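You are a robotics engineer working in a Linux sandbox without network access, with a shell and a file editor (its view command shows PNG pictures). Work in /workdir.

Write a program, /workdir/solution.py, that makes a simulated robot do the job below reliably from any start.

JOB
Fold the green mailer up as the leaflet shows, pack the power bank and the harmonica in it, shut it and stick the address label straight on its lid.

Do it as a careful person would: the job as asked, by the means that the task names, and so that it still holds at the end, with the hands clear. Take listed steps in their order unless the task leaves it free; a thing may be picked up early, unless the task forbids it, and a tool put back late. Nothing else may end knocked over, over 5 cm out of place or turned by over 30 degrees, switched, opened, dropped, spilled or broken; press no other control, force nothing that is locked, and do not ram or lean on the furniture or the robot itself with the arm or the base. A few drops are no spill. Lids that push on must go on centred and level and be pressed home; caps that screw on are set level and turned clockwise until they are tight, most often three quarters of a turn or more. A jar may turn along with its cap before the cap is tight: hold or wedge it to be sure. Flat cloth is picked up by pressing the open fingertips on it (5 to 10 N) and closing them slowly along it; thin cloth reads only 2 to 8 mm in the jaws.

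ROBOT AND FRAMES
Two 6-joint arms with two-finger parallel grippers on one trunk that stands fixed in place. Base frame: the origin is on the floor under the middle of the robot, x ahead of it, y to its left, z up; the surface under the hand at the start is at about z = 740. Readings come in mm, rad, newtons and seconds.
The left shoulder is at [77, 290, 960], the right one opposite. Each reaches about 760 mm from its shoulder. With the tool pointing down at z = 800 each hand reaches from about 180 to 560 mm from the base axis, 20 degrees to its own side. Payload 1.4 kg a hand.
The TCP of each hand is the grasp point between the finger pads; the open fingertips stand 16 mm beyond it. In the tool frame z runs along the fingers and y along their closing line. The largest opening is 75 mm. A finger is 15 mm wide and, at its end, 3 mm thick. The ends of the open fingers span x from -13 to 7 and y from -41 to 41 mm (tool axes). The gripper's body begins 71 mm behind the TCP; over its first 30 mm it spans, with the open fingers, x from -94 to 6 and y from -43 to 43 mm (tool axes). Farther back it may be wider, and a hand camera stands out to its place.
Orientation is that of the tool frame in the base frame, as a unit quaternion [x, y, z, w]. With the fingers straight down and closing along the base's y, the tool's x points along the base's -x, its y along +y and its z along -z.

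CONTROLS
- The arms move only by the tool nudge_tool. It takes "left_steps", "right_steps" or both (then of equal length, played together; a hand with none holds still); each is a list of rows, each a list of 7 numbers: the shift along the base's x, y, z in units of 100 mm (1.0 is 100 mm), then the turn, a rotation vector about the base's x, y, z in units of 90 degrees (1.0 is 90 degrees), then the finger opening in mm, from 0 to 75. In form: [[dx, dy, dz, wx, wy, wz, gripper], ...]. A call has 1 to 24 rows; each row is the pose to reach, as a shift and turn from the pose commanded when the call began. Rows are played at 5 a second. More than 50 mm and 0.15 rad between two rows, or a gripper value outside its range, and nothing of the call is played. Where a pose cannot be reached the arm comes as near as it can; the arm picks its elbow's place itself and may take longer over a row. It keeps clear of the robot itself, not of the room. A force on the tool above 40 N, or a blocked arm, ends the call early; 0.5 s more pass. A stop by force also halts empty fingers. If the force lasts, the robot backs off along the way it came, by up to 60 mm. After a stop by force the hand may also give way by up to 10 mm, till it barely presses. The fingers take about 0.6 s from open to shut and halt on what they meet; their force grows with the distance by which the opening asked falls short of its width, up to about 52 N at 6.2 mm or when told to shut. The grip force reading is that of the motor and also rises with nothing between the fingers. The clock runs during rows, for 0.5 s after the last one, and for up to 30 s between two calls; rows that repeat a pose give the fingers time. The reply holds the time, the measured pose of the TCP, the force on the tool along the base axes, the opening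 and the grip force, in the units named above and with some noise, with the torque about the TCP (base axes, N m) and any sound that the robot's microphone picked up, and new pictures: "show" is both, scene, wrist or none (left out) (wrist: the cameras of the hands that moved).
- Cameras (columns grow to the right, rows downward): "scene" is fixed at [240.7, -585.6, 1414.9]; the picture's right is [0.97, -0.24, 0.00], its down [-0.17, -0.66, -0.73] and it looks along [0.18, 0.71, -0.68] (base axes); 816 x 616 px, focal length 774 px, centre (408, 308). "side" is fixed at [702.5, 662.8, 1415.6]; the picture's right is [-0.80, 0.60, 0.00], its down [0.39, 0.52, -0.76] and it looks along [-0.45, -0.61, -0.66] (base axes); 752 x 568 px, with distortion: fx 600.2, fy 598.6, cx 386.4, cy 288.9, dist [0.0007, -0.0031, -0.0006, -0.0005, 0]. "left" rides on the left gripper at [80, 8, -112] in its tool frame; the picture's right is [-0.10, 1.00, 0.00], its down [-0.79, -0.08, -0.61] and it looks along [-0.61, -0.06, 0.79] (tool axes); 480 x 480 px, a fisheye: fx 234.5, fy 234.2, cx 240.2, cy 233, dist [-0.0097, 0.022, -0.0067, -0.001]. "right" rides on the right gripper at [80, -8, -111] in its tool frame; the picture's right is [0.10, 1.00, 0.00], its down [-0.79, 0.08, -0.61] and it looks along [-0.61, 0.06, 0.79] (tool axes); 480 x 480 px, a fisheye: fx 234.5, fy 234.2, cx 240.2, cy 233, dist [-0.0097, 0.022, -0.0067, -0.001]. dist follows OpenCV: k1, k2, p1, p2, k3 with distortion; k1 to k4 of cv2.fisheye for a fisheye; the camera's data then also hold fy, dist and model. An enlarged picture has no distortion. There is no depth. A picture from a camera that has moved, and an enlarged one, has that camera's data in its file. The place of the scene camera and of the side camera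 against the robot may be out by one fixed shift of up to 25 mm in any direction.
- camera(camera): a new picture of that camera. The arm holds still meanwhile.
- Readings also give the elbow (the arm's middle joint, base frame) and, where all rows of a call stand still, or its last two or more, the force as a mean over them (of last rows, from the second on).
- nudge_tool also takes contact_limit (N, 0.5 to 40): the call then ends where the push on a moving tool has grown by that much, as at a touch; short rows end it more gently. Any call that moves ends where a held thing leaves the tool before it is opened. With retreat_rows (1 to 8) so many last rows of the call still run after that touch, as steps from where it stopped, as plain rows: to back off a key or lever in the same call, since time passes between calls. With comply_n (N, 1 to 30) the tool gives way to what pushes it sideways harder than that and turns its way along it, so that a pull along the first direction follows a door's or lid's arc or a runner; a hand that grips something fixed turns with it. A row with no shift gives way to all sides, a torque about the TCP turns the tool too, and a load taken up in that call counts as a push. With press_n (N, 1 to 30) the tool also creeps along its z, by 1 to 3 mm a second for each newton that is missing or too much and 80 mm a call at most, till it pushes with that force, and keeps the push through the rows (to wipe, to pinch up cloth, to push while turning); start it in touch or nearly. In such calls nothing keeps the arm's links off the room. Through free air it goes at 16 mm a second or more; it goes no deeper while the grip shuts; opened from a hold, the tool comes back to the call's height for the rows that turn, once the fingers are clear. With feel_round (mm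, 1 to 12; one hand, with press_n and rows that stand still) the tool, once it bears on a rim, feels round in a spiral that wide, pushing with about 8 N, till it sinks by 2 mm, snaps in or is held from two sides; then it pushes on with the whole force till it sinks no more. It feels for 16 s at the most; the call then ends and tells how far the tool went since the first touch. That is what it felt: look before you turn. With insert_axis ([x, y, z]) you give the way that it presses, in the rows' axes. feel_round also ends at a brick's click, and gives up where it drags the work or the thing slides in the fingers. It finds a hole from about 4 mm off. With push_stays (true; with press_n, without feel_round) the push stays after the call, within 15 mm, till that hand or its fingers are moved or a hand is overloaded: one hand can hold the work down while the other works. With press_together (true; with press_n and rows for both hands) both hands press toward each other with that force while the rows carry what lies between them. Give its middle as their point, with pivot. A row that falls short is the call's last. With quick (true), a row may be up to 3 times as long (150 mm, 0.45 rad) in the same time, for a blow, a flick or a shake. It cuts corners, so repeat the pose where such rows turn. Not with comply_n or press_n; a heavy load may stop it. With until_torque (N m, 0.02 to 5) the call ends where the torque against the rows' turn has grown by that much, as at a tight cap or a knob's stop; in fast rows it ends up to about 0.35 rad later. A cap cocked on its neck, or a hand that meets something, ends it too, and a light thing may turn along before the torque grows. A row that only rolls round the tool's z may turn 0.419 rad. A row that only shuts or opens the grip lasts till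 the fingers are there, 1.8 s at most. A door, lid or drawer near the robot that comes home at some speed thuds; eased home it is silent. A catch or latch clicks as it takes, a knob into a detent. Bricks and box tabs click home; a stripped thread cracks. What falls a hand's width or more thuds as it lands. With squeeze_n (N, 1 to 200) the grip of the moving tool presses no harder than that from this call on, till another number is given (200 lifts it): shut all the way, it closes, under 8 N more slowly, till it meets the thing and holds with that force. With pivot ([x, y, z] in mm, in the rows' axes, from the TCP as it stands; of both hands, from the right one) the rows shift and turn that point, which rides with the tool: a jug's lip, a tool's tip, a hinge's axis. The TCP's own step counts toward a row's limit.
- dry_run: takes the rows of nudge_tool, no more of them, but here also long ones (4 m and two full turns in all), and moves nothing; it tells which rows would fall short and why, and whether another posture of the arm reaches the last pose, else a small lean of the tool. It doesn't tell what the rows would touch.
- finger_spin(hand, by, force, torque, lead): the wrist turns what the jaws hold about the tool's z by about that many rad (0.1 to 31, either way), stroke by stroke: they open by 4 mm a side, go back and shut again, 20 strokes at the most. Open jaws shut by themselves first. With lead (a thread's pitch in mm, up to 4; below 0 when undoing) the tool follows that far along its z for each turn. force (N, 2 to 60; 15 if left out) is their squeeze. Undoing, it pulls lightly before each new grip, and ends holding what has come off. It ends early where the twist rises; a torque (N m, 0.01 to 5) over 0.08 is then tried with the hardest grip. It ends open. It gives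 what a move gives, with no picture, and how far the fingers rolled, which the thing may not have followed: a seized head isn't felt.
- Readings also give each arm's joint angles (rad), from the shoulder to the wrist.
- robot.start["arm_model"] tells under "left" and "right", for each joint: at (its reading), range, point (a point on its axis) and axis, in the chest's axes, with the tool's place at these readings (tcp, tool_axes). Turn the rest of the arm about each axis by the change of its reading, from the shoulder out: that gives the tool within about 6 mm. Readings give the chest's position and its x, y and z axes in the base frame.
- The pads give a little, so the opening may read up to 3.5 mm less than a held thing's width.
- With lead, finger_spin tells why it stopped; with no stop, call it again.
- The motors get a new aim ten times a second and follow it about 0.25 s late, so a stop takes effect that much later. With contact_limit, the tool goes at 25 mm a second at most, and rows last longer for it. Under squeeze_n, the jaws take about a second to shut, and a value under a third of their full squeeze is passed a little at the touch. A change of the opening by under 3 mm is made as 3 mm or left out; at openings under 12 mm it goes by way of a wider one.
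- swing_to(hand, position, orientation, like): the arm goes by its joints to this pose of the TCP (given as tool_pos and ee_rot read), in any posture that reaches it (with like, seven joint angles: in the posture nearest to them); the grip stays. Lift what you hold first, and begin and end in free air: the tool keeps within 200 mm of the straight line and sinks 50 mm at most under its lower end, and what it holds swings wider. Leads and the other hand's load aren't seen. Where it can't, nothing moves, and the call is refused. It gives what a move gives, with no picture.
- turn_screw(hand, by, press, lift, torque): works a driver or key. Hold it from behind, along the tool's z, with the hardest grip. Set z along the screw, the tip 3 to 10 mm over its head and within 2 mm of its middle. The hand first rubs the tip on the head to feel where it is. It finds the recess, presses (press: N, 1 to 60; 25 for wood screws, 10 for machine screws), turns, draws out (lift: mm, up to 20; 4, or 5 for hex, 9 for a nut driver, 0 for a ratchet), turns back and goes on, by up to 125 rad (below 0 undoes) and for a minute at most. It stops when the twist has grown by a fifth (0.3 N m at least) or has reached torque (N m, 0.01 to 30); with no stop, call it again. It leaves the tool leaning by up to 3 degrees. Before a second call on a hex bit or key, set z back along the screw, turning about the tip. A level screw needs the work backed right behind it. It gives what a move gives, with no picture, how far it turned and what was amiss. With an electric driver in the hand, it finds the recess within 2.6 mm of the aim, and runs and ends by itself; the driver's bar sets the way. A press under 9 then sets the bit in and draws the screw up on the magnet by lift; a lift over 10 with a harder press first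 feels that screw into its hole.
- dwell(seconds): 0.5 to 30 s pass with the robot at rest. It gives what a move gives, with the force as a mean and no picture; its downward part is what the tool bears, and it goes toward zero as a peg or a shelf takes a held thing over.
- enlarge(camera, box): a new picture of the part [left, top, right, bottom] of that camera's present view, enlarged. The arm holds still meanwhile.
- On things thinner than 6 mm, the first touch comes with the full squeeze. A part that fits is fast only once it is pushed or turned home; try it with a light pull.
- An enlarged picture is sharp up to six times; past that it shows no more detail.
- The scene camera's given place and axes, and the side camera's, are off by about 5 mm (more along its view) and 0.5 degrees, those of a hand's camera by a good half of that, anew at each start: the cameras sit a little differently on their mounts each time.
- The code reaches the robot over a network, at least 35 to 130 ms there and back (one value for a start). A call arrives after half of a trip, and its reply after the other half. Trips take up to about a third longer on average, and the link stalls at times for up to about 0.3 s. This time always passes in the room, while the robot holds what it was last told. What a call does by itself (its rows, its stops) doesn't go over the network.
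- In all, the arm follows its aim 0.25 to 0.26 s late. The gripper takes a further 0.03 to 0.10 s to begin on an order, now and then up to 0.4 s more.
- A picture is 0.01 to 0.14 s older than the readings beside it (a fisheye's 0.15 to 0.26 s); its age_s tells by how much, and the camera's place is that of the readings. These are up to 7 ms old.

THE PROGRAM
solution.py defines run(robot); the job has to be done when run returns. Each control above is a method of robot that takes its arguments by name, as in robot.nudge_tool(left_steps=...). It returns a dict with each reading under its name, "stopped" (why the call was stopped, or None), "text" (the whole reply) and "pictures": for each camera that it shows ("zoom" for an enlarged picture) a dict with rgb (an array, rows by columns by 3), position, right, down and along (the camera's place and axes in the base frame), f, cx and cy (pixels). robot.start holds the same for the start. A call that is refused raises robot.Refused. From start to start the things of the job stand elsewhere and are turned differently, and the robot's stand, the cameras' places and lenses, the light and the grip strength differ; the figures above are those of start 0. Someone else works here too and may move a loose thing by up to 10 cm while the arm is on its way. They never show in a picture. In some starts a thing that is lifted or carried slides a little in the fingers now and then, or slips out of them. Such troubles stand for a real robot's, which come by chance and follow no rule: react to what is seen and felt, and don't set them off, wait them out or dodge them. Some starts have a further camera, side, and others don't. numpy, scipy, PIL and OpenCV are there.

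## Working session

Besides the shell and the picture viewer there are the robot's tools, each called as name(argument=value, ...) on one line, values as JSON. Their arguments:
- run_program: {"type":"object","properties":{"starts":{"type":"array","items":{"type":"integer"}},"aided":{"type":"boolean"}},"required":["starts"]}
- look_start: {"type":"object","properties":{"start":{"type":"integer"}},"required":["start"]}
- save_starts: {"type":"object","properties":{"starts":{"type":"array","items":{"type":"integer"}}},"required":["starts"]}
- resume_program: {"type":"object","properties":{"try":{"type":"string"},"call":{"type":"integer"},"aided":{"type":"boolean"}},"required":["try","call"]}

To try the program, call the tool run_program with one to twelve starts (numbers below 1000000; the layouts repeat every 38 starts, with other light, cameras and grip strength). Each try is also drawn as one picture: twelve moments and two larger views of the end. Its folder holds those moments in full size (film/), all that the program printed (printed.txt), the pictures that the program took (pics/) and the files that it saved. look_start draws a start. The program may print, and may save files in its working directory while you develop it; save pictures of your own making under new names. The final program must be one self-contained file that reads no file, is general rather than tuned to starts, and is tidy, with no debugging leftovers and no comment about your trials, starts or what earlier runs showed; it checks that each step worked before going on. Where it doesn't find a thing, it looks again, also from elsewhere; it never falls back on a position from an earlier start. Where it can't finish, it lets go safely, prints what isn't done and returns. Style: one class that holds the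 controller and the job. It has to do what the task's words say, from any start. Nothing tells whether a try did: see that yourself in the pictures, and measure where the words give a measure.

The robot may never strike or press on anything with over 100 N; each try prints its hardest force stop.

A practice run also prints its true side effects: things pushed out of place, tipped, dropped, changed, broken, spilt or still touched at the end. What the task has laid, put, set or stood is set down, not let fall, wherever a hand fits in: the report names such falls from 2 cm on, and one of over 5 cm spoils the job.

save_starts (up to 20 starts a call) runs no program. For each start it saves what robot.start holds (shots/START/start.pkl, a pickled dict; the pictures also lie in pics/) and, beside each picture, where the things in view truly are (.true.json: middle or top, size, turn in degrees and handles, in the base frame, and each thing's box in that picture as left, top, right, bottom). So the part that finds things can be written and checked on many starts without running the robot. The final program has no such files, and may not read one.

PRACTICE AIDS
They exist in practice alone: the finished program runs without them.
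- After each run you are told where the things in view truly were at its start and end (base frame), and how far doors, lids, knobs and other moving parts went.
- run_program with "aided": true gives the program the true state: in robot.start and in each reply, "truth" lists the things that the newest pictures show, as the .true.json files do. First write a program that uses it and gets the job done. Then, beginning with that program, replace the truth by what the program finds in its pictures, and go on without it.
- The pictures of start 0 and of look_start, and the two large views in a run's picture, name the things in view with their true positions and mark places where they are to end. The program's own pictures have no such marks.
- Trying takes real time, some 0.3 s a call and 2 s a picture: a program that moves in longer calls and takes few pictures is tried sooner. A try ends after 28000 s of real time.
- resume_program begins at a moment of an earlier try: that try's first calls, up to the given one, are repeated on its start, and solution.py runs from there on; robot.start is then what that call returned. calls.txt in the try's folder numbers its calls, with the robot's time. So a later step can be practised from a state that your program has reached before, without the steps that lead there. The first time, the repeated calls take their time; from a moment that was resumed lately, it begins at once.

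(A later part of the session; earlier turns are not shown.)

```bash
cd /workdir; sed -n 420,830p dev/job.py
```

```text
            path = self.route(goal)
            needed = self.needed | drawn([outline for panel in BLANK for outline in laid(panel, path)])
            for name in ITEMS:
                self.put_aside(name, needed)
            miss = self.state[BOX_AT] - goal
            if np.linalg.norm(miss[:2]) < slack and abs(wrapped(miss[2])) < 0.3 * slack:
                self.state[58] = goal[2] + wrapped(miss[2])
                return
            path = path[abs(path[:, 2] - path[0, 2]) < 68]
            while (found := self.touch_points(path, points))[1] > 2.5 and len(path) > 6:
                path = path[:int(0.8 * len(path))]
            self.trace("stroke", None, path[-1], *found[0].values(), found[1])
            self.slide(path, found[0])
            for hand in HANDS:
                self.move(hand, frame(UP * 60) @ self.goal[hand], self.upright(hand, [*self.goal[hand][:2, 3], TABLE + 170]), rest=2)
            if not any([self.find_blank(self.look(hand)) for hand in HANDS]):
                raise Unfinished("the flat mailer is lost from sight")
            self.trace("blank", None, self.state[BOX_AT])
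            for hand in HANDS:
                self.park(hand)
        raise Unfinished("the flat mailer does not slide into place")

    # ---- carrying the things to pack

    def grasp(self, place, lean, height=TABLE):
        """The pose that takes a thing across its width, with the wrist leaning along it."""
        return hold_at((*place[:2], height + 3), place[2]) @ frame(axes=turn(np.array([0, -lean, 0]) * DEG))

    def best_grasp(self, name, leans, place=None):
        """The easiest way to take a thing: the ease, the hand, the half turn and the lean."""
        place = self.places[name] if place is None else place
        hand = "left" if place[1] > self.state[57] else "right"
        return max((min(self.ease_of(hand, frame(UP * z) @ self.grasp(place + [0, 0, flip], lean), 72) for z in (0, 90)) - abs(lean) / 10,
                    hand, flip, lean) for flip in (0, 180) for lean in leans)

    def draw_in(self, name, leans):
        """Pulls a thing that is too far out to be taken toward the robot, with the open fingers behind it."""
        place = self.places[name]
        ease, hand, _, _ = self.best_grasp(name, leans)
        out = place[:2] - self.model[hand]["point"][0, :2]
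        if ease > 0 or np.linalg.norm(out) < 470:
            return
        heading = place[2] + 90 * np.sign(out @ laid(np.array([0, -1.0]), [0, 0, place[2]]))
        way = np.r_[np.cos(heading * DEG), np.sin(heading * DEG), 0]
        length = next((length for length in range(30, 150, 15) if self.best_grasp(name, leans, place + length * way)[0] > 8), 150)
        pose, reach = self.grasp([*place[:2], heading], 35, TABLE + 4), THINGS[name][1] + 18
        behind = frame(-(reach + 16) * way) @ pose
        self.trace("draw in", None, name, length)
        self.move(hand, frame(UP * 80 + 60 * way) @ behind, frame(UP * 35) @ behind, opening=50)
        self.move(hand, behind, step=10)
        self.settle(hand, 2)
        self.move(hand, frame((length - reach) * way) @ pose, step=6, push=1.5 * way)
        self.move(hand, frame((length - reach - 15) * way) @ pose, frame((length - reach - 15) * way + UP * 110) @ pose, step=12, rest=2)
        self.places[name] = place + length * way
        if self.sight(hand, name) is None:
            self.search(name)

    def holds(self, hand, name):
        return abs(self.reply[f"{hand}_opening"] - WIDTH[name] + 1) < 4.5

    def fetch(self, name, leans):
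        """Takes a thing off the table. Returns the hand that holds it and that hand's lean."""
        for _ in range(6):
            self.draw_in(name, leans)
            _, hand, flip, lean = self.best_grasp(name, leans)
            heading, opening = self.places[name][2] + flip, min(WIDTH[name] + 32, 75)
            for height, tolerance in ((110, 25), (45, 7)):
                pose = self.grasp([*self.places[name][:2], heading + wrapped(2 * (self.places[name][2] - heading)) / 2], lean)
                self.move(hand, frame(UP * height) @ pose, opening=opening, step=height / 4, rest=2)
                self.settle(hand, height / 20)
                off = self.sight(hand, name)
                if off is None or off > tolerance:
                    break
            else:
                pose = self.grasp([*self.places[name][:2], heading + wrapped(2 * (self.places[name][2] - heading)) / 2], lean)
                self.move(hand, frame(UP * 8) @ pose, step=12)
                self.settle(hand, 2)
                self.play({hand: [(pose, width, -UP) for width in (opening, opening, WIDTH[name] + 8, WIDTH[name], 0, 0, 0)]}, False)
                self.carried[hand] = name, pose
                self.move(hand, frame(UP * 15) @ pose, step=8, push=2 * UP)
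                self.trace("gripped", hand, self.reply[f"{hand}_opening"])
                if self.holds(hand, name):
                    return hand, lean
                self.move(hand, frame(UP * 3) @ pose, step=8, free=False)
                self.move(hand, self.goal[hand], opening=opening, rest=2, free=False)
                del self.carried[hand]
            self.move(hand, frame(UP * 110) @ pose)
            if off is None:
                self.search(name)
        raise Unfinished(f"the {name} cannot be taken")

    def lay(self, hand, name, pose):
        """Sets down the thing in the hand, and tells whether it was still there."""
        self.move(hand, frame(UP * 10) @ pose, step=12, free=False, rest=0)
        self.move(hand, pose, step=3, push=-3 * UP)
        held = self.holds(hand, name)
        self.trace("laid", hand, self.reply[f"{hand}_opening"])
        if held and self.tip(hand)[2, 3] > pose[2, 3] + 14:
            raise Unfinished(f"the {name} bears on something")
        self.carried.pop(hand, None)
        self.move(hand, pose, opening=WIDTH[name] + 12, rest=2, free=False)
        return held

    def put_aside(self, name, needed):
        """Moves a thing to a free place if it lies on the cells that are needed, or too awkwardly to be packed."""
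        lean, gap = PACKING[name][3], distance_from(needed)
        for _ in range(3):
            place = self.places[name]
            if gap[drawn([self.footprint(name)]) > 0].min() > 10 and self.best_grasp(name, [lean])[0] > -lean / 10:
                return
            others = distance_from(drawn([self.footprint(other, 60 * (other == "label")) for other in self.places if other != name]))
            side = 1 if place[1] > self.state[57] else -1
            cost = (shortfall(gap, 78, 5) + shortfall(self.table, 60, 8) + shortfall(others, 75, 8) + shortfall(distance_from(self.behind), 95, 10)
                    + shortfall(GRID[..., 0], 330, 50) + shortfall(-np.linalg.norm(GRID - [80, 290 * side], axis=2), -460, 30)
                    + np.linalg.norm(GRID - place[:2], axis=2) / 200)[::4, ::4]
            spots = [np.r_[GRID[::4, ::4].reshape(-1, 2)[k], yaw] for k in cost.argsort(None)[:40:3] for yaw in (45, 90, 135)]
            hand, lean_now = self.fetch(name, (0, -25, 25, 38))
            spot, flip = next(((spot, flip) for spot in spots for flip in (0, 180)
                               if all(self.ease_of(hand, self.grasp(spot + [0, 0, flip], angle), 72) > 3 for angle in (lean, lean_now))),
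                              (spots[1], 0))
            pose = self.grasp(spot + [0, 0, flip], lean_now)
            self.trace("aside", None, name, spot)
            self.move(hand, frame(UP * 30) @ self.goal[hand], frame(UP * 45) @ pose, step=20, free=False)
            held = self.lay(hand, name, pose)
            self.places[name] = spot
            self.move(hand, frame(UP * 110) @ pose, step=15, rest=2)
            if self.sight(hand, name) is None or not held:
                self.search(name)
            self.park(hand)

    # ---- the steps

    def start_back(self, hand):
        """Bends a back ear up a little, slides a finger under it, and raises the back wall."""
        opening, attitude = 42, (-90, 62, 0)
        angle = self.lift(hand, 156.2, 89, 56, [(0, -90, -3, -10), (60, -90, 10, -10)], 41)
        self.creased(f"{hand} back ear", angle)

        def pose(x, z=0.0, angle=0.0):
            c, s = np.cos(angle * DEG), np.sin(angle * DEG)
            return self.finger_pose(hand, (x, 58.9 + 47 * c, 2.5 + z + 47 * s), attitude, opening, min(angle + 3, 32))

        def row(angle):
            way = self.toward(hand, [0, -np.sin(angle * DEG), np.cos(angle * DEG)])
            return pose(93, 0, angle), opening, way, self.toward(hand, [-2, 0, 0])

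        self.move(hand, pose(190, 60), opening=opening)
        self.move(hand, pose(168, 9), step=15)
        self.settle(hand, 1.5)
        self.move(hand, pose(168, -1), step=3, push=-4 * UP)
        self.trace("down", hand, self.finger(hand))
        rows = [(pose(x, -1), opening, self.toward(hand, [np.interp(x, [100, 125], [-6, -1]), 0, np.interp(x, [105, 135], [-2, -4])]))
                for x in range(162, 100, -6)]
        rows += [(pose(x, 0, angle), opening, self.toward(hand, [angle / 4 - 6, 0, angle / 2.5]))
                 for x, angle in ((99, 2), (96, 4), (93, 7), (93, 10), (93, 14))]
        self.play({hand: rows}, False)
        self.trace("wedged", hand, self.finger(hand))
        push, behind = self.drive(hand, row, np.arange(16, 41, 4), 7, 11, chunk=3)
        self.trace("lifted", hand, self.finger(hand))
        self.creased("back", 36)
        self.release(hand, row, np.arange(32, 3, -7), push)
        self.move(hand, pose(175, 2), pose(190, 40), step=15, free=False)

    def sweep_back(self, hand, angle, wait=0):
        path = [(0, 120, 190, 5, -90, 54, -14), (35, 104, 190, 5, -90, 53, -12), (60, 102, 190, 5, -90, 50, -10),
                (97, 102, 190, 5, -90, 45, -4), (128, 70, 185, 5, -90, 40, -3), (144, 65, 112, 5, -90, 35, -2),
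                (170, 65, 106, 5, -90, 30, 0)]
        self.sweep(hand, "back", "lid", path, angle, 1.5, 12, 14, 156, 156, wait)
        if wait:
            self.state[[FOLD_AT[f"{side} back ear"] for side in HANDS]] = -24
        else:
            self.creased(f"{hand} wing", 42)

    def start_front(self, hand, place):
        """Rocks the mailer onto its lid, takes the raised front wall, carries it to a place and turns it up."""
        other, tilt = OTHER[hand], self.fold("back")

        def on_lid(angle):
            return self.riding("back", self.at(other, (50, 150, CARD), -60, 15, -25), {"back": 0}, {"back": angle})[:3, 3]

        def pose(angle, raised=0.0):
            c, s = np.cos(angle * DEG), np.sin(angle * DEG)
            return self.at(hand, (66, -58.9 - 32 * c, raised + 1.5 + 32 * s), 0, 0, angle - 90)

        axes = self.at(other, (0, 0, 0), -15, 20, -8)[:3, :3]
        self.move(other, frame(on_lid(tilt + 10) + 30 * UP, axes), opening=0)
        self.move(other, *[frame(on_lid(angle), axes) for angle in np.linspace(tilt + 10, 12, 4)], step=10, free=False, rest=0)
        self.press(other, frame(on_lid(0), axes), 8)
        self.trace("tipped", other)
        tilt -= 3
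        pinch = self.at(hand, (66, 58.9 - 150 * np.cos(tilt * DEG), 1.5 + 150 * np.sin(tilt * DEG)), 0, 0, -32)
        taken = self.take(hand, pinch, 48)
        if not taken:
            self.drop(hand)
        self.ease(other, frame(UP * 60) @ self.tip(other))
        self.ready(other)
        if not taken:
            return
        self.move(hand, pose(68, 50), pose(80, 22), step=8, free=False, rest=0)
        self.state[BOX_AT] = place
        self.move(hand, pose(85, 12), pose(95), pose(105), pose(115), step=8, push=-4 * UP)
        self.trace("turned", hand, self.finger(hand))
        self.creased("front", 110)
        self.move(hand, *[pose(angle) for angle in range(105, 59, -15)], step=10, free=False)
        self.drop(hand)

    def crease_front(self, hand):
        def row(angle):
            c, s = np.cos(angle * DEG), np.sin(angle * DEG)
            attitude = between(angle, [(45, 0, 8, -40), (90, 0, 20, -32), (150, 0, 24, -22)])
            pose = self.at(hand, (62, -58.9 - 49 * c - 4 * s, 1.5 + 49 * s - 4 * c), *attitude)
            return pose, 0, self.toward(hand, [0, s, c]), 0

        first = self.fold("front") - 22
        self.move(hand, frame(self.toward(hand, [0, -18, 50])) @ row(first)[0], opening=0)
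        self.move(hand, frame(self.toward(hand, [0, -18, 0])) @ row(first)[0], row(first)[0], step=10)
        push, behind = self.drive(hand, row, np.linspace(first + 4, 159, 28), 0.5, 11)
        self.robot.dwell(seconds=5)
        self.trace("swept", hand, self.finger(hand))
        self.creased("front", 160)
        self.state[[FOLD_AT[f"{side} front ear"] for side in HANDS]] = -34
        self.release(hand, row, np.arange(150, 65, -8), push)
        self.move(hand, frame(UP * 60) @ self.goal[hand], step=15)

    def crease_ear(self, hand, wall):
        paths = {"back": [(-20, 140, 75, 9, -90, 46, 2), (10, 140, 75, 8, -95, 44, 5), (40, 140, 75, 7, -95, 48, 0),
                          (70, 140, 75, 5, -105, 48, -16), (100, 140, 75, 5, -118, 46, -28), (125, 140, 74, 5, -130, 36, -38),
                          (150, 140, 73, 5, -138, 28, -42), (168, 140, 73, 5, -130, 18, -48)],
                 "front": [(-20, 140, -75, 12, -138, -8, -28), (10, 140, -75, 8, -140, -2, -32), (40, 140, -75, 5, -135, 12, -32),
                           (70, 140, -75, 5, -135, 26, -30), (100, 140, -75, 5, -135, 36, -22), (125, 140, -74, 5, -138, 36, -10),
                           (150, 140, -73, 5, -148, 36, 2), (168, 140, -73, 5, -152, 30, 12)]}
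        name = f"{hand} {wall} ear"
        self.sweep(hand, name, name, paths[wall], 165, 0.5, 2.5, 15, 175 if wall == "back" and self.fold(name) < 25 else None)

    def riding(self, name, pose, nominal, actual):
        """Carries a pose along with a panel from one set of fold angles to another."""
        return self.folded(actual)[name] @ inverse(self.folded(nominal)[name]) @ pose

    def front_grip(self, hand, angle=90.0):
        pose = self.at(hand, (62, -58.9, 42), 0, 38) if self.boxed else self.at(hand, (60, -58.9, 36), 0, 23)
        return self.riding("front", pose, {"front": 90}, {"front": angle})

    def take(self, hand, pose, opening=36):
        """Takes a panel between the fingers, and tells whether they hold it."""
        self.move(hand, frame(UP * 30) @ pose @ frame([0, 0, -45]), opening=opening)
        self.move(hand, pose @ frame([0, 0, -40]), step=15)
        self.settle(hand, 2)
        self.move(hand, pose, step=10)
        self.play({hand: [(pose, opening * share, None) for share in (0.7, 0.45, 0.2, 0, 0, 0)]}, False)
        self.trace("taken", hand, self.reply[f"{hand}_opening"])
        return 1 < self.reply[f"{hand}_opening"] < 6

    def drop(self, hand):
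        """Opens the fingers where they are and draws them back."""
        self.ease(hand)
        self.move(hand, self.goal[hand], opening=np.clip(self.reply[f"{hand}_opening"] + 12, 30, 75), rest=2, free=False, squeeze_n=200)
        self.move(hand, self.goal[hand] @ frame([0, 0, -60]), step=12)

    def take_front(self, hand):
        """Takes the front wall between the fingers and sets it upright."""
        if not self.take(hand, self.front_grip(hand, self.fold("front"))):
            raise Unfinished("the front wall is not between the fingers")
        self.state[FOLD_AT["front"]] = 89
        self.set_down(hand)

    def set_down(self, hand, force=14):
        grip = self.front_grip(hand, 89)
        self.play({hand: self.track(hand, [grip], 6) + [(grip, 0, -force * share * UP) for share in (0.3, 0.6, 1)]}, False)
        self.load[hand] = force

    def raise_back(self, hand):
        """Sets the back wall upright by one of its ears."""
        name = f"{hand} back ear"

        def pose(wall, ear):
            return self.riding(name, self.at(hand, (99.9, 22, 28), -90, 0, -47), {"back": 90, name: 90}, {"back": wall, name: ear})

        self.take(hand, pose(self.fold("back"), self.fold(name)))
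        self.move(hand, *[pose(angle, 88) for angle in np.linspace(self.fold("back"), 92, 4)], step=5, push=-3 * UP)
        self.trace("back up", hand)
        self.move(hand, pose(87, 88), step=5, free=False)
        self.drop(hand)
        self.state[FOLD_AT["back"]] = rest_after(self.most["back"])

    def straighten_wing(self, hand):
        """Bends a wing back into the plane of the lid, which leans forward meanwhile to keep the wrist in its range."""
        names, grip = ("back", "lid", f"{hand} wing"), self.at(hand, (121, 58.9, 126), 0, 38, 0)

        def pose(angles):
            return self.riding(names[2], grip, dict(zip(names, (90, 0, 0))), dict(zip(names, angles)))

        start = [self.fold(name) for name in names]
        if self.take(hand, pose(start)):
            self.move(hand, *map(pose, np.linspace(start, (90, 9, -18), 4)), step=8, free=False)
            self.trace("wing back", hand)
            self.move(hand, pose((max(start[0], 80), 0, -4)), step=8, free=False)
            self.state[FOLD_AT[names[2]]] = 0
        self.drop(hand)

    def side_row(self, hand, total, back=0.0):
        """The row for a side whose three folds add up to the given angle: one finger rolls it, the other backs it."""
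        names = [f"{hand} {part}" for part in ("outer", "top", "inner")]
        path = [(8, 208, -22, 5, -90, 42, -8), (45, 210, -16, 5, -90, 38, -10), (90, 210, -8, 5, -90, 22, -15),
                (150, 210, -6, 3, -90, 0, -22), (180, 210, -6, 1.5, -90, 0, -24)]
        frames = self.folded({name: np.clip(total - 90 * k, -90 * (k == 0), 90) for k, name in enumerate(names)})
        x, y, off, *attitude = between(total, path)
        x, y, z = self.local(hand, apply(frames[names[2]], [x * SIDE[hand], y, -off]))
        opening = np.clip(np.interp(total, [185, 205], [113, 105]) - x, 0, 64)
        pose = self.at(hand, (x, y, max(z, 6)), *attitude)
        pose = pose @ frame([0, opening / 2 * np.sign(pose[:3, 1] @ self.toward(hand, [1, 0, 0])), -back])
        way = frames[names[2]][:3, 2] if total < 180 else -UP
        return pose, opening, way, self.toward(hand, [np.interp(total, [170, 200], [0, -1.5]), 0, 0])

    def carry(self, place, height):
        """Lifts the mailer by its front wall and takes it to a place."""
        hand = self.holder[0]
        self.ease(hand, frame(UP * height) @ self.front_grip(hand, 89), step=8)
        self.state[BOX_AT] = place
        self.move(hand, frame(UP * height) @ self.front_grip(hand, 89), step=10, free=False)
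        self.trace("box up", hand)

    def start_side(self, hand):
        """Sets the mailer down with a side flap on the free hand's fingers, and raises that flap."""
        other, row = OTHER[hand], functools.partial(self.side_row, hand)
        self.home = self.sites[hand]
        self.carry(self.home, 40)
        under = row(0)[0]
        outside = frame(self.toward(hand, [30, 0, 0])) @ under
        self.move(hand, frame(UP * 60) @ outside, opening=0)
        self.move(hand, outside, step=12)
        self.settle(hand, 2)
        self.move(hand, under, step=10)
        self.trace("under", hand)
        self.set_down(other)
        self.follow(other)
        self.trace("box down", other)
        push, _ = self.drive(hand, row, np.arange(6, 71, 4), 1.0, 6)
        self.creased(f"{hand} outer", 58)
        self.release(hand, row, np.arange(62, 16, -9), push)
        self.move(hand, row(16, 50)[0], frame(UP * 70) @ row(16, 50)[0], step=15, free=False)

    def rolled(self, hand):
        return self.fold(f"{hand} outer") > 75 and self.fold(f"{hand} top") + self.fold(f"{hand} inner") > 140

    def roll_side(self, hand):
        """Rolls a raised side over the ears and latches it."""
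        row, first = functools.partial(self.side_row, hand), max(self.fold(f"{hand} outer") - 12, 8)
        if not self.rolled(hand):
            self.move(hand, frame(UP * 70) @ row(first, 50)[0], row(first, 50)[0], opening=0)
            self.move(hand, row(first)[0], step=12, rest=0)
            self.drive(hand, row, np.arange(first, 262, 5), 1.0, 6)
        else:
            self.move(hand, self.at(hand, (100, -6, 100), -90, 0, -24), opening=40)
            self.move(hand, self.at(hand, (100, -6, 40), -90, 0, -24), step=10)
        self.trace("rolled", hand)
        for part in ("outer", "top", "inner"):
            self.state[FOLD_AT[f"{hand} {part}"]] = 90
        self.latch(hand)

    def latch(self, hand):
        """Pinches a rolled wall and draws the fingers down it till its tabs click."""
        def pose(z):
            return self.at(hand, (100, -6, z), -90, 0, -24)

        self.clicks = 0
        self.move(hand, pose(25), opening=14, push=-UP)
        for squeeze in (9, 12, 16):
            self.play({hand: [(pose(25), 0, -UP)] * 5}, False, squeeze_n=200)
            self.trace("pinched", hand, self.reply[f"{hand}_opening"], self.reply["t"])
            self.play({hand: [(pose(21), 0, -force * UP) for force in (2, 4, 8, 12, 16, 16)]}, False, squeeze_n=squeeze)
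            self.load[hand] = 16
            self.trace("drawn", hand, self.reply[f"{hand}_grip_force"], self.clicks)
            if self.clicks < 2:
                self.play({hand: [(pose(18), 0, -force * UP) for force in (19, 23, 23)]}, False)
                self.load[hand] = 23
                self.trace("drawn", hand, self.reply[f"{hand}_grip_force"], self.clicks)
            self.ease(hand)
            if self.clicks >= 2:
                break
            self.move(hand, self.goal[hand], pose(25), opening=13, step=5, free=False)
        self.move(hand, self.goal[hand], opening=30, rest=2, free=False, squeeze_n=200)
        self.move(hand, pose(85), step=15, rest=0)
        self.seat(hand)
        self.latched[hand] += 1 + self.clicks

    def seat(self, hand):
        """Presses the inner edge of a wall's top down with the flat of a finger."""
        def pose(z):
            return self.at(hand, (87, -12, z), -90, 58, -14)

        self.move(hand, pose(85), opening=0)
        self.move(hand, pose(63), step=6, rest=0)
        self.play({hand: [(pose(60), 0, self.toward(hand, [-0.1 * f, 0, -f])) for f in (3, 7, 12, 17, 21, 21)]}, False)
        self.load[hand] = 21
        self.trace("seated", hand)
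        self.ease(hand, pose(80))

    def follow(self, hand):
        """Takes the mailer's place from the hand that holds its front wall."""
        box = self.tip(hand) @ inverse(self.front_grip(hand, 89)) @ self.box()
        yaw = np.arctan2(box[1, 0], box[0, 0]) / DEG
        pinch = apply(inverse(self.box()), self.front_grip(hand, 89)[:3, 3])
        self.state[BOX_AT] = [*(self.tip(hand)[:3, 3] - turn(yaw * DEG * UP) @ pinch)[:2], yaw]

    def pack(self, name):
        """Lays a thing in the mailer."""
        x, y, heading, lean = PACKING[name]
        self.put_aside(name, drawn([laid(rectangle(-130, 130, -90, 110), self.state[BOX_AT])]))
        hand, _ = self.fetch(name, [lean])
        pose = self.grasp([*laid(np.array([x, y]), self.state[BOX_AT]), self.state[58] - 90 - SIDE[hand] * (heading + 90)], lean, TABLE + CARD + 1)
```

```bash
cd /workdir; sed -n 830,1226p dev/job.py
```

```text
        def beside(out, front, up):
            return frame(self.toward(hand, [out - SIDE[hand] * x if out else 0, -front, up])) @ pose

        self.move(hand, frame(UP * 30) @ self.goal[hand], beside(200, 25, 80), step=20, free=False)
        if self.holds(hand, name):
            self.move(hand, beside(130, 25, 80), beside(0, 20, 75), beside(0, 0, 68), step=20, free=False)
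        if self.holds(hand, name):
            self.settle(hand, 2)
            if self.lay(hand, name, pose):
                self.places[name] = np.r_[pose[:2, 3], np.arctan2(pose[1, 0], pose[0, 0]) / DEG]
            self.move(hand, beside(0, 10, 75), step=12, rest=0)
        self.move(hand, beside(150, 30, 100))
        self.ready(hand)
        self.carried.pop(hand, None)
        if not self.packed(name):
            self.search(name)

    def packed(self, name):
        return inside(laid(rectangle(-90, 90, -55, 55), self.state[BOX_AT]), self.places[name][:2])

    def fold_tuck(self, hand):
        """Turns the tuck flap over between the fingers while the lid leans back to make room for the wrist."""
        def pose(lid, tuck):
            return self.riding("tuck", self.at(hand, (55, 58.9, 204), 0, 25, 0), {"lid": 0, "tuck": 0}, {"lid": lid, "tuck": tuck})

        start = pose(self.fold("lid"), self.fold("tuck"))
        lean = max(22 - self.fold("lid") - self.fold("tuck"), 0)
        if not self.take(hand, frame(start[:3, 3], turn(self.box()[:3, 0] * lean * DEG) @ start[:3, :3]), 60):
            return self.drop(hand)
        way = [(self.fold("lid"), self.fold("tuck") + lean, 0), (-5, 50, 2), (-22, 88, 4.5), (-40, 116, 6), (-52, 130, 6),
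               (-15, 85, 0), (10, 64, -1), (0, 62, 0)]
        for a, b in zip(way, way[1:]):
            rows = [(pose(lid, tuck), 0, self.folded({"lid": lid})["lid"][:3, 1:3] @ [-1.5, -push])
                    for lid, tuck, push in np.linspace(a, b, 6)[1:]]
            self.play({hand: rows}, False, rest=0)
            self.trace("tuck", hand, b)
        self.drop(hand)
        self.state[FOLD_AT["lid"]] = 0
        self.creased("tuck", 116)
        self.trace("tuck free", hand)

    def fold_wing(self, hand):
        """Rolls a wing onto the lid with one finger while the other backs the lid, and pinches the crease."""
        name = f"{hand} wing"

        def row(angle, back=0.0):
            frames = self.folded({name: angle, "lid": self.fold("lid") + np.interp(angle, [-5, 20, 85, 120], [0, 13, 13, 3])})
            off, *attitude = between(angle, [(0, 5, 0, 50, 0), (70, 4, 0, 56, 0), (100, 2, 0, 60, 0), (150, 1.5, 0, 64, 0)])
            x, y, z = self.local(hand, apply(frames[name], [np.interp(angle, [60, 120], [131, 124]) * SIDE[hand], 163, -off]))
            lid = self.local(hand, apply(frames["lid"], [0, 160, -1.5]))[1]
            opening = np.clip(lid + np.interp(angle, [95, 125], [8, 0]) - y, 0, 64)
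            way = frames[name][:3, 2] if angle < 100 else self.toward(hand, [-1, 0, 0])
            return self.at(hand, (x, y + opening / 2, z), *attitude) @ frame([0, 0, -back]), opening, way, 0

        first = self.fold(name) - 20
        self.move(hand, row(first, 60)[0], opening=0)
        self.move(hand, row(first)[0], step=12, rest=0)
        push, behind = self.drive(hand, row, np.r_[np.arange(first + 5, 40, 4), np.arange(42, 162, 7)], 2.5, 6)
        self.trace("wing rolled", hand)
        self.play({hand: [(row(168)[0], 9, None)] * 4}, False)
        self.trace("wing pinched", hand, self.reply[f"{hand}_opening"])
        self.release(hand, row, np.arange(150, 85, -9), 0)
        self.move(hand, row(87, 60)[0], step=15, free=False)
        self.creased(name, 170)
        self.trace("wing free", hand)

    def tuck_row(self, hand, lid, tuck, out, off=3.0):
        """The row for shut fingers on the tuck flap's outside, the given way out from its crease."""
        frames = self.folded({"lid": lid, "tuck": tuck})
        point = self.local(hand, apply(frames["tuck"], [12 * SIDE[hand], 231.2 + out, -off]))
        return self.at(hand, point, 0, 30, -26), 0, frames["tuck"][:3, 2], 0

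    def crease_lid(self, hand):
        """Draws the lid down by the tuck flap, which stays outside, and lets it spring back."""
        def row(lid, off=3.0):
            pose, _, way, _ = self.tuck_row(hand, lid, rest + 2, np.interp(lid, [20, 60], [24, 14]), off)
            return pose, 0, way, -UP * np.interp(lid, [15, 35], [2.5, 1])

        rest, first = self.fold("tuck"), self.fold("lid")
        self.move(hand, self.at(hand, (150, 10, 205), 0, 30, -26), row(first, 35)[0], opening=0, rest=0)
        self.move(hand, row(first, 10)[0], step=8)
        push, behind = self.drive(hand, row, np.linspace(first, 66, 16), 1.0, 4)
        self.trace("lid drawn", hand, push, behind)
        self.creased("lid", 68)
        self.release(hand, row, np.linspace(62, 24, 7), push)
        self.move(hand, row(24, 25)[0], self.at(hand, (150, -20, 205), 0, 30, -26), free=False)
        self.trace("lid free", hand)

    def shut(self, hand):
        """One hand steers the tuck flap in while the other bears on the lid near its hinge, then presses the lid home."""
        other, tuck_row = OTHER[hand], functools.partial(self.tuck_row, hand)

        def on_lid(key, angle, x, out, attitude, off=2.5):
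            point = apply(self.folded({"lid": angle})["lid"], [x * SIDE[key], 116.7 + out, -off])
            return self.at(key, self.local(key, point), *attitude)

        def bearing(angle, force, off=2.5):
            return on_lid(other, angle, 5, 21, (-90, 36, 0), off), 0, self.toward(other, [0, -min(0.3 * force, 3), -force])

        def pressing(angle, off=2.5):
            return on_lid(hand, angle, 20, 100, (0, 30, -12), off), 0, -UP, 0

        rest, first = self.fold("tuck"), self.fold("lid")
        self.move(hand, self.at(hand, (150, -40, 205), 0, 30, -26), tuck_row(first, rest, 38, 35)[0], opening=0, rest=0)
        self.move(hand, tuck_row(first, rest, 38, 12)[0], step=8)
        self.settle(hand, 1.5)
        push, behind = self.drive(hand, lambda lid: tuck_row(lid, rest + 4, 38), np.linspace(first - 3, 50, 8), 1.0, 4)
        self.trace("lid drawn", hand, push, behind)
        self.state[FOLD_AT["lid"]] = 50
        self.move(other, self.at(other, (150, 50, 130), -90, 36, 0), bearing(50, 0, 30)[0], opening=0, rest=0)
        self.move(other, bearing(50, 0, 10)[0], step=8)
        self.settle(other, 1.5)
        self.play({other: [bearing(50, 1, 6)] + [bearing(50, force) for force in (2, 4, 7)]}, False)
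        self.trace("lid held", other)
        push, behind = self.drive(hand, lambda angle: tuck_row(50, angle, 38), np.linspace(rest + 8, 116, 12), push, 7)
        self.trace("tuck in", hand, push, behind)
        for lids in ((53, 56, 59), (62, 64, 66, 67)):
            rows = [tuck_row(lid, 116 - 0.4 * (lid - 50), 38) for lid in lids]
            self.play({hand: [(pose, 0, way * push - 1.5 * UP) for pose, _, way, _ in rows],
                       other: [bearing(lid, 7 + 0.3 * (lid - 50)) for lid in lids]}, False, rest=0)
            self.trace("both", hand, lids[-1])
        self.play({other: [bearing(70, force) for force in (13, 15)]}, False)
        self.load[other] = 15
        here = self.goal[hand] = self.tip(hand)
        self.move(hand, frame(self.toward(hand, [0, -20, 4])) @ here, frame(self.toward(hand, [0, -20, 65])) @ here,
                  pressing(66, 15)[0], step=10, free=False, rest=0)
        self.trace("tuck left", hand)
        self.load[hand], behind = self.drive(hand, pressing, np.arange(68, 93, 3), 3, 16)
        self.trace("lid down", hand, self.load[hand], behind)
        self.state[FOLD_AT["lid"]] = self.state[FOLD_AT["tuck"]] = 90
        self.let_go(other, 50)
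        self.trace("lid down", hand)
        self.let_go(hand, 50)
        self.trace("lid free", hand)

    def label_pinch(self, label, slope, flip, y=-27.0, z=0.0):
        """The pose of fingers that come down on a label's near end at a slope, one above it and one below."""
        level = np.array([[1, 0, 0], [0, 0, 1], [0, -1, 0.0]]) @ turn(np.pi * flip * UP)
        return label @ frame([0, y, z], turn([-slope * DEG, 0, 0]) @ level)

    def label_grip(self, hand):
        """The easiest way to take the label: the fingers' slope, and which of them is on top."""
        label, feeder = placed(self.places["label"], THINGS["label"][3]), self.obstacles.pop("feeder")

        def ease(slope, flip):
            pinch = self.label_pinch(label, slope, flip)
            poses = pinch @ frame([0, 0, -40]), pinch, frame(label[:3, :3] @ [0, 29, 62]) @ pinch
            return min(12, *(self.ease_of(hand, pose, 38) for pose in poses)) - abs(slope - 50) / 3 - 7 * flip

        best = max(((slope, flip) for slope in (38, 44, 50, 56, 62, 70) for flip in (0, 1)), key=lambda grip: ease(*grip))
        self.obstacles["feeder"] = feeder
        return best

    def turn_for_label(self, hand, flip):
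        """Slides the shut mailer, if need be, to where the hand can lay the label on it."""
        def ease(place):
            lid = placed(place, TABLE + 58.6) @ frame([20, 0, 0])
            return min(self.ease_of(hand, self.label_pinch(lid, 50, flip, y, z), 12) for y, z in ((0, 90), (-24, 16)))

        room = distance_from(self.behind | drawn([self.footprint("label")]))
        for _ in range(3):
            here = self.state[BOX_AT].copy()
            if ease(here) > 3:
                return
            places = sorted((here + [x, y, yaw] for x in (0, 30) for y in (-80, -40, 0, 40) for yaw in range(-20, 41, 5)),
                            key=lambda place: np.linalg.norm((place - here) * [1, 1, 3]))
            goal = next((place for place in places if on_map(room, laid(rectangle(-105, 105, -60, 60), place)).min() > 90
                         and ease(place) > 11), None)
            if goal is None:
                return
            self.slide(np.linspace(here, goal, 16), {key: np.array([SIDE[key] * 80.0, 5]) for key in HANDS}, 58.6, 11)
            for key in HANDS:
                self.move(key, frame(UP * 40) @ self.goal[key])
            self.see()

    def take_label(self, hand, slope, flip):
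        """Pinches the label's free end and peels the label off its feeder."""
        def label():
            return placed(self.places["label"], THINGS["label"][3])

        over = self.upright(hand, apply(label(), [0, 15, 95]))
        self.move(hand, frame(UP * 20) @ over, over, opening=60, rest=2)
        if self.sight(hand, "label") is None:
            self.search("label")
        feeder = self.obstacles.pop("feeder")
        try:
            self.move(hand, frame(UP * 25) @ self.label_pinch(label(), slope, flip, z=1) @ frame([0, 0, -60]), opening=38, rest=2)
            self.sight(hand, "label")
            pinch = self.label_pinch(label(), slope, flip, z=1)
            self.move(hand, pinch @ frame([0, 0, -30]), step=12)
            self.settle(hand)
            self.move(hand, pinch @ frame([0, 0, 1]), step=8)
            self.settle(hand)
            self.trace("at label", hand)
            self.play({hand: [(pinch @ frame([0, 0, z]), opening, None)
                              for z, opening in ((1, 30), (1, 24), (0, 16), (-2, 8), (-3, 0), (-3, 0), (-3, 0))]}, False)
            self.trace("label pinched", hand, self.reply[f"{hand}_opening"])
            self.move(hand, frame(label()[:3, :3] @ [0, 29, 62]) @ pinch @ frame([0, 0, -3]), step=4, free=False)
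            self.move(hand, frame(UP * 35) @ self.goal[hand], free=False)
            self.trace("label peeled", hand, self.reply[f"{hand}_opening"])
        finally:
            self.obstacles["feeder"] = feeder

    def stick_label(self, hand):
        slope, flip = self.label_grip(hand)
        self.trace("label grip", None, slope, flip)
        self.turn_for_label(hand, flip)
        self.take_label(hand, slope, flip)
        self.lay_label(hand, 50, flip)
        self.move(hand, self.at(hand, (30, -20, 150), -80, 10, -10), opening=75, rest=3)
        spots = laid(np.dstack(np.meshgrid(np.arange(2, 39, 4), np.arange(-32, 33, 4))), self.state[BOX_AT])
        cover = on_map(self.evidence([self.look(hand)], "white", TABLE + 58.6), spots).mean()
        self.trace("label cover", None, cover)
        self.labelled = cover > -0.3

    def lay_label(self, hand, slope, flip):
        """Sets the label's far end on the lid, lays it down toward the fingers and lets the other hand press it on."""
        other, place = OTHER[hand], self.box() @ frame([20, 0, 58.6])

        def pose(middle, far, over=0.0):
            angles = np.array([slope, middle, far]) * DEG
            return self.label_pinch(place, slope, flip, 42 - np.cos(angles) @ [16, 28, 28], over + np.sin(angles) @ [16, 28, 28])

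        self.move(hand, pose(slope + 4, slope + 5, 40), pose(slope + 4, slope + 5, 8), step=15, free=False)
        self.settle(hand)
        self.move(hand, pose(slope + 4, slope + 5), pose(0.7 * slope, 0.5 * slope), pose(0.4 * slope, 0), pose(8, 0), step=3, free=False)
        self.trace("label down", hand)
        self.hold(other, (-20, 26), (0, 32, 10), 7, over=40, height=58.6)
        self.trace("label held", other)
        self.move(hand, self.goal[hand], opening=12, rest=2, free=False)
        self.trace("label open", hand)
        self.move(hand, frame(self.toward(hand, [0, -35, 6])) @ self.goal[hand], self.goal[hand] @ frame([0, 0, -80]), step=4, free=False)
        self.trace("label left", hand)
        self.move(hand, frame(self.toward(hand, [170, 0, 30])) @ self.goal[hand])
        self.ease(other, frame(UP * 15) @ self.tip(other))
        for x, y in ((0, 0), (0, -28), (-18, -30), (18, -30), (18, 0), (18, 30), (-18, 30), (-18, 0)):
            self.press(other, self.at(other, (-20 + x, y, 58.6), 0, 32, 0), 7)
            self.trace("pressed", other)
            self.ease(other, frame(UP * 12) @ self.tip(other))
        self.let_go(other, 50)

    # ---- the job

    def see(self):
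        """Looks at the mailer with each free hand, and again from farther off if that doesn't explain the pictures."""
        hands, expected = [hand for hand in HANDS if hand != self.holder[0]], self.state.copy()
        for vantage in (self.ready, self.park, self.ready):
            for hand in hands:
                vantage(hand)
            self.share = self.fit_mailer([self.look(hand) for hand in hands], self.seen)
            if self.share > 0.5:
                self.seen = self.state.copy()
                return
            self.state = expected.copy()
        raise Unfinished("the mailer is lost from sight")

    def steady(self, hand=None, how=None):
        """Has a hand pin the mailer down or hold its front wall, or neither."""
        before = self.holder
        if (hand, how) == before and not (how == "front" and self.reply[f"{hand}_opening"] < 1):
            return
        self.holder = None, None
        if before[1] == "front":
            self.drop(before[0])
        elif before[0]:
            self.let_go(before[0], 85)
        if before[0]:
            self.see()
        if how == "front":
            self.take_front(hand)
        elif hand:
            self.hold(hand, *PINS[how], 24 if how == "flap" else 20, over=80)
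        self.holder = hand, how
        if hand:
            self.see()

    def bring_home(self, hand):
        """Carries the mailer by its front wall to where the present stage is done, if it is too far from there."""
        if self.home is not None and np.linalg.norm((self.home - self.state[BOX_AT]) * [1, 1, 4]) > 32:
            self.steady(hand, "front")
            self.carry(self.home, 8)
            self.set_down(hand)
            self.follow(hand)
            self.trace("brought home", hand)
            self.see()

    def put_back(self, hand):
        """Returns the thing in the hand, if any, to where it was taken."""
        if hand in self.carried:
            name, pose = self.carried.pop(hand)
            rise = self.goal[hand][2, 3] - pose[2, 3] + 40 * self.boxed
            self.move(hand, frame(UP * 40 * self.boxed) @ self.goal[hand], frame(UP * rise) @ pose, step=15, free=False)
            self.lay(hand, name, pose)

    def back_off(self):
        """Lets go and takes both hands away."""
        self.holder = None, None
        for hand in HANDS:
            for action in (self.put_back, self.drop, lambda hand: self.move(hand, frame(UP * 40) @ self.goal[hand]), self.park):
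                with contextlib.suppress(Unfinished):
                    action(hand)

    def attempt(self, what, done, action, *arguments, holder=(None, None)):
        """Does a step, and does it again if a look shows that it didn't work."""
        for _ in range(3):
            if done():
                break
            self.trace("STEP", None, what)
            try:
                self.bring_home(holder[0] or "left")
                self.steady(*holder)
                action(*arguments)
            except Unfinished as trouble:
                self.trace("TROUBLE", None, str(trouble))
                self.back_off()
            self.see()
        if not done():
            raise Unfinished(f"could not {what}")

    def beyond(self, name, angle):
        return lambda: self.fold(name) > angle

    def fold_walls(self):
        hand = self.first
        self.see()
        self.attempt("lift the back wall", self.beyond("back", 8), self.start_back, hand, holder=(OTHER[hand], "middle"))
        self.attempt("raise the back wall", self.beyond("back", 30), self.sweep_back, hand, 97, holder=(OTHER[hand], "middle"))
        self.attempt("raise the front wall", self.beyond("front", 35), self.start_front, "right", self.sites["walls"])
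        self.home = self.sites["walls"]
        self.attempt("crease the front wall", self.beyond("front", 76), self.crease_front, "right", holder=("left", "base"))
        self.attempt("crease the back wall", self.beyond("back", 70), self.sweep_back, "right", 162, 5, holder=("left", "flap"))
        for hand in HANDS[::-1]:
            self.fold_ears(hand)

    def fold_ears(self, hand):
        for wall in ("back", "front"):
            self.attempt(f"turn the {hand} {wall} ear in", self.beyond(f"{hand} {wall} ear", 70), self.crease_ear, hand, wall,
                         holder=(OTHER[hand], "front"))

    def fold_sides(self):
        for hand in HANDS:
            holder = OTHER[hand], "front"
            self.steady(*holder)
            self.fold_ears(hand)
            self.attempt(f"flatten the {hand} wing", lambda: self.fold(f"{hand} wing") < 6, self.straighten_wing, hand, holder=holder)
            self.attempt(f"raise the {hand} side", self.beyond(f"{hand} outer", 14), self.start_side, hand, holder=holder)
            self.attempt("set the back wall upright", self.beyond("back", 80), self.raise_back, hand, holder=holder)
            self.attempt(f"latch the {hand} side", lambda: self.rolled(hand) and self.latched[hand] > 1, self.roll_side, hand, holder=holder)
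        self.home = self.sites["lid"]
        self.bring_home("left")
        self.steady()
        self.boxed = True

    def pack_things(self):
        for name in ITEMS:
            self.attempt(f"pack the {name}", lambda: self.packed(name), self.pack, name)

    def close_lid(self):
        for hand in HANDS:
            self.attempt(f"fold the {hand} wing", self.beyond(f"{hand} wing", 76), self.fold_wing, hand, holder=(OTHER[hand], "front"))
        self.attempt("fold the tuck flap", self.beyond("tuck", 48), self.fold_tuck, "right", holder=("left", "front"))
        self.bring_home("left")
        self.home = None
        self.attempt("crease the lid", self.beyond("lid", 20), self.crease_lid, "right")
        self.attempt("shut the lid", self.beyond("lid", 85), self.shut, "right")

    def label_lid(self):
        self.labelled = False
        self.attempt("stick the label on", lambda: self.labelled, self.stick_label, "right")

    def find_room(self):
        for tries_left in (2, 1, 0):
            try:
                self.survey()
                self.plan()
                self.bring()
                self.calibrate()
                return self.bring()
            except Unfinished as trouble:
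                self.trace("TROUBLE", None, str(trouble))
                if not tries_left:
                    raise
                self.back_off()

    def run(self):
        stages = [("placing the flat mailer", self.find_room), ("folding its front and back", self.fold_walls),
                  ("folding its sides", self.fold_sides), ("packing", self.pack_things), ("shutting the lid", self.close_lid),
                  ("labelling", self.label_lid)]
        for k, (_, stage) in enumerate(stages):
            try:
                stage()
            except Unfinished as trouble:
                self.back_off()
                print(f"Stopped: {trouble}. Not done: {', '.join(name for name, _ in stages[k:])}.")
                return
        print("The mailer is folded, packed, shut and labelled.")
```

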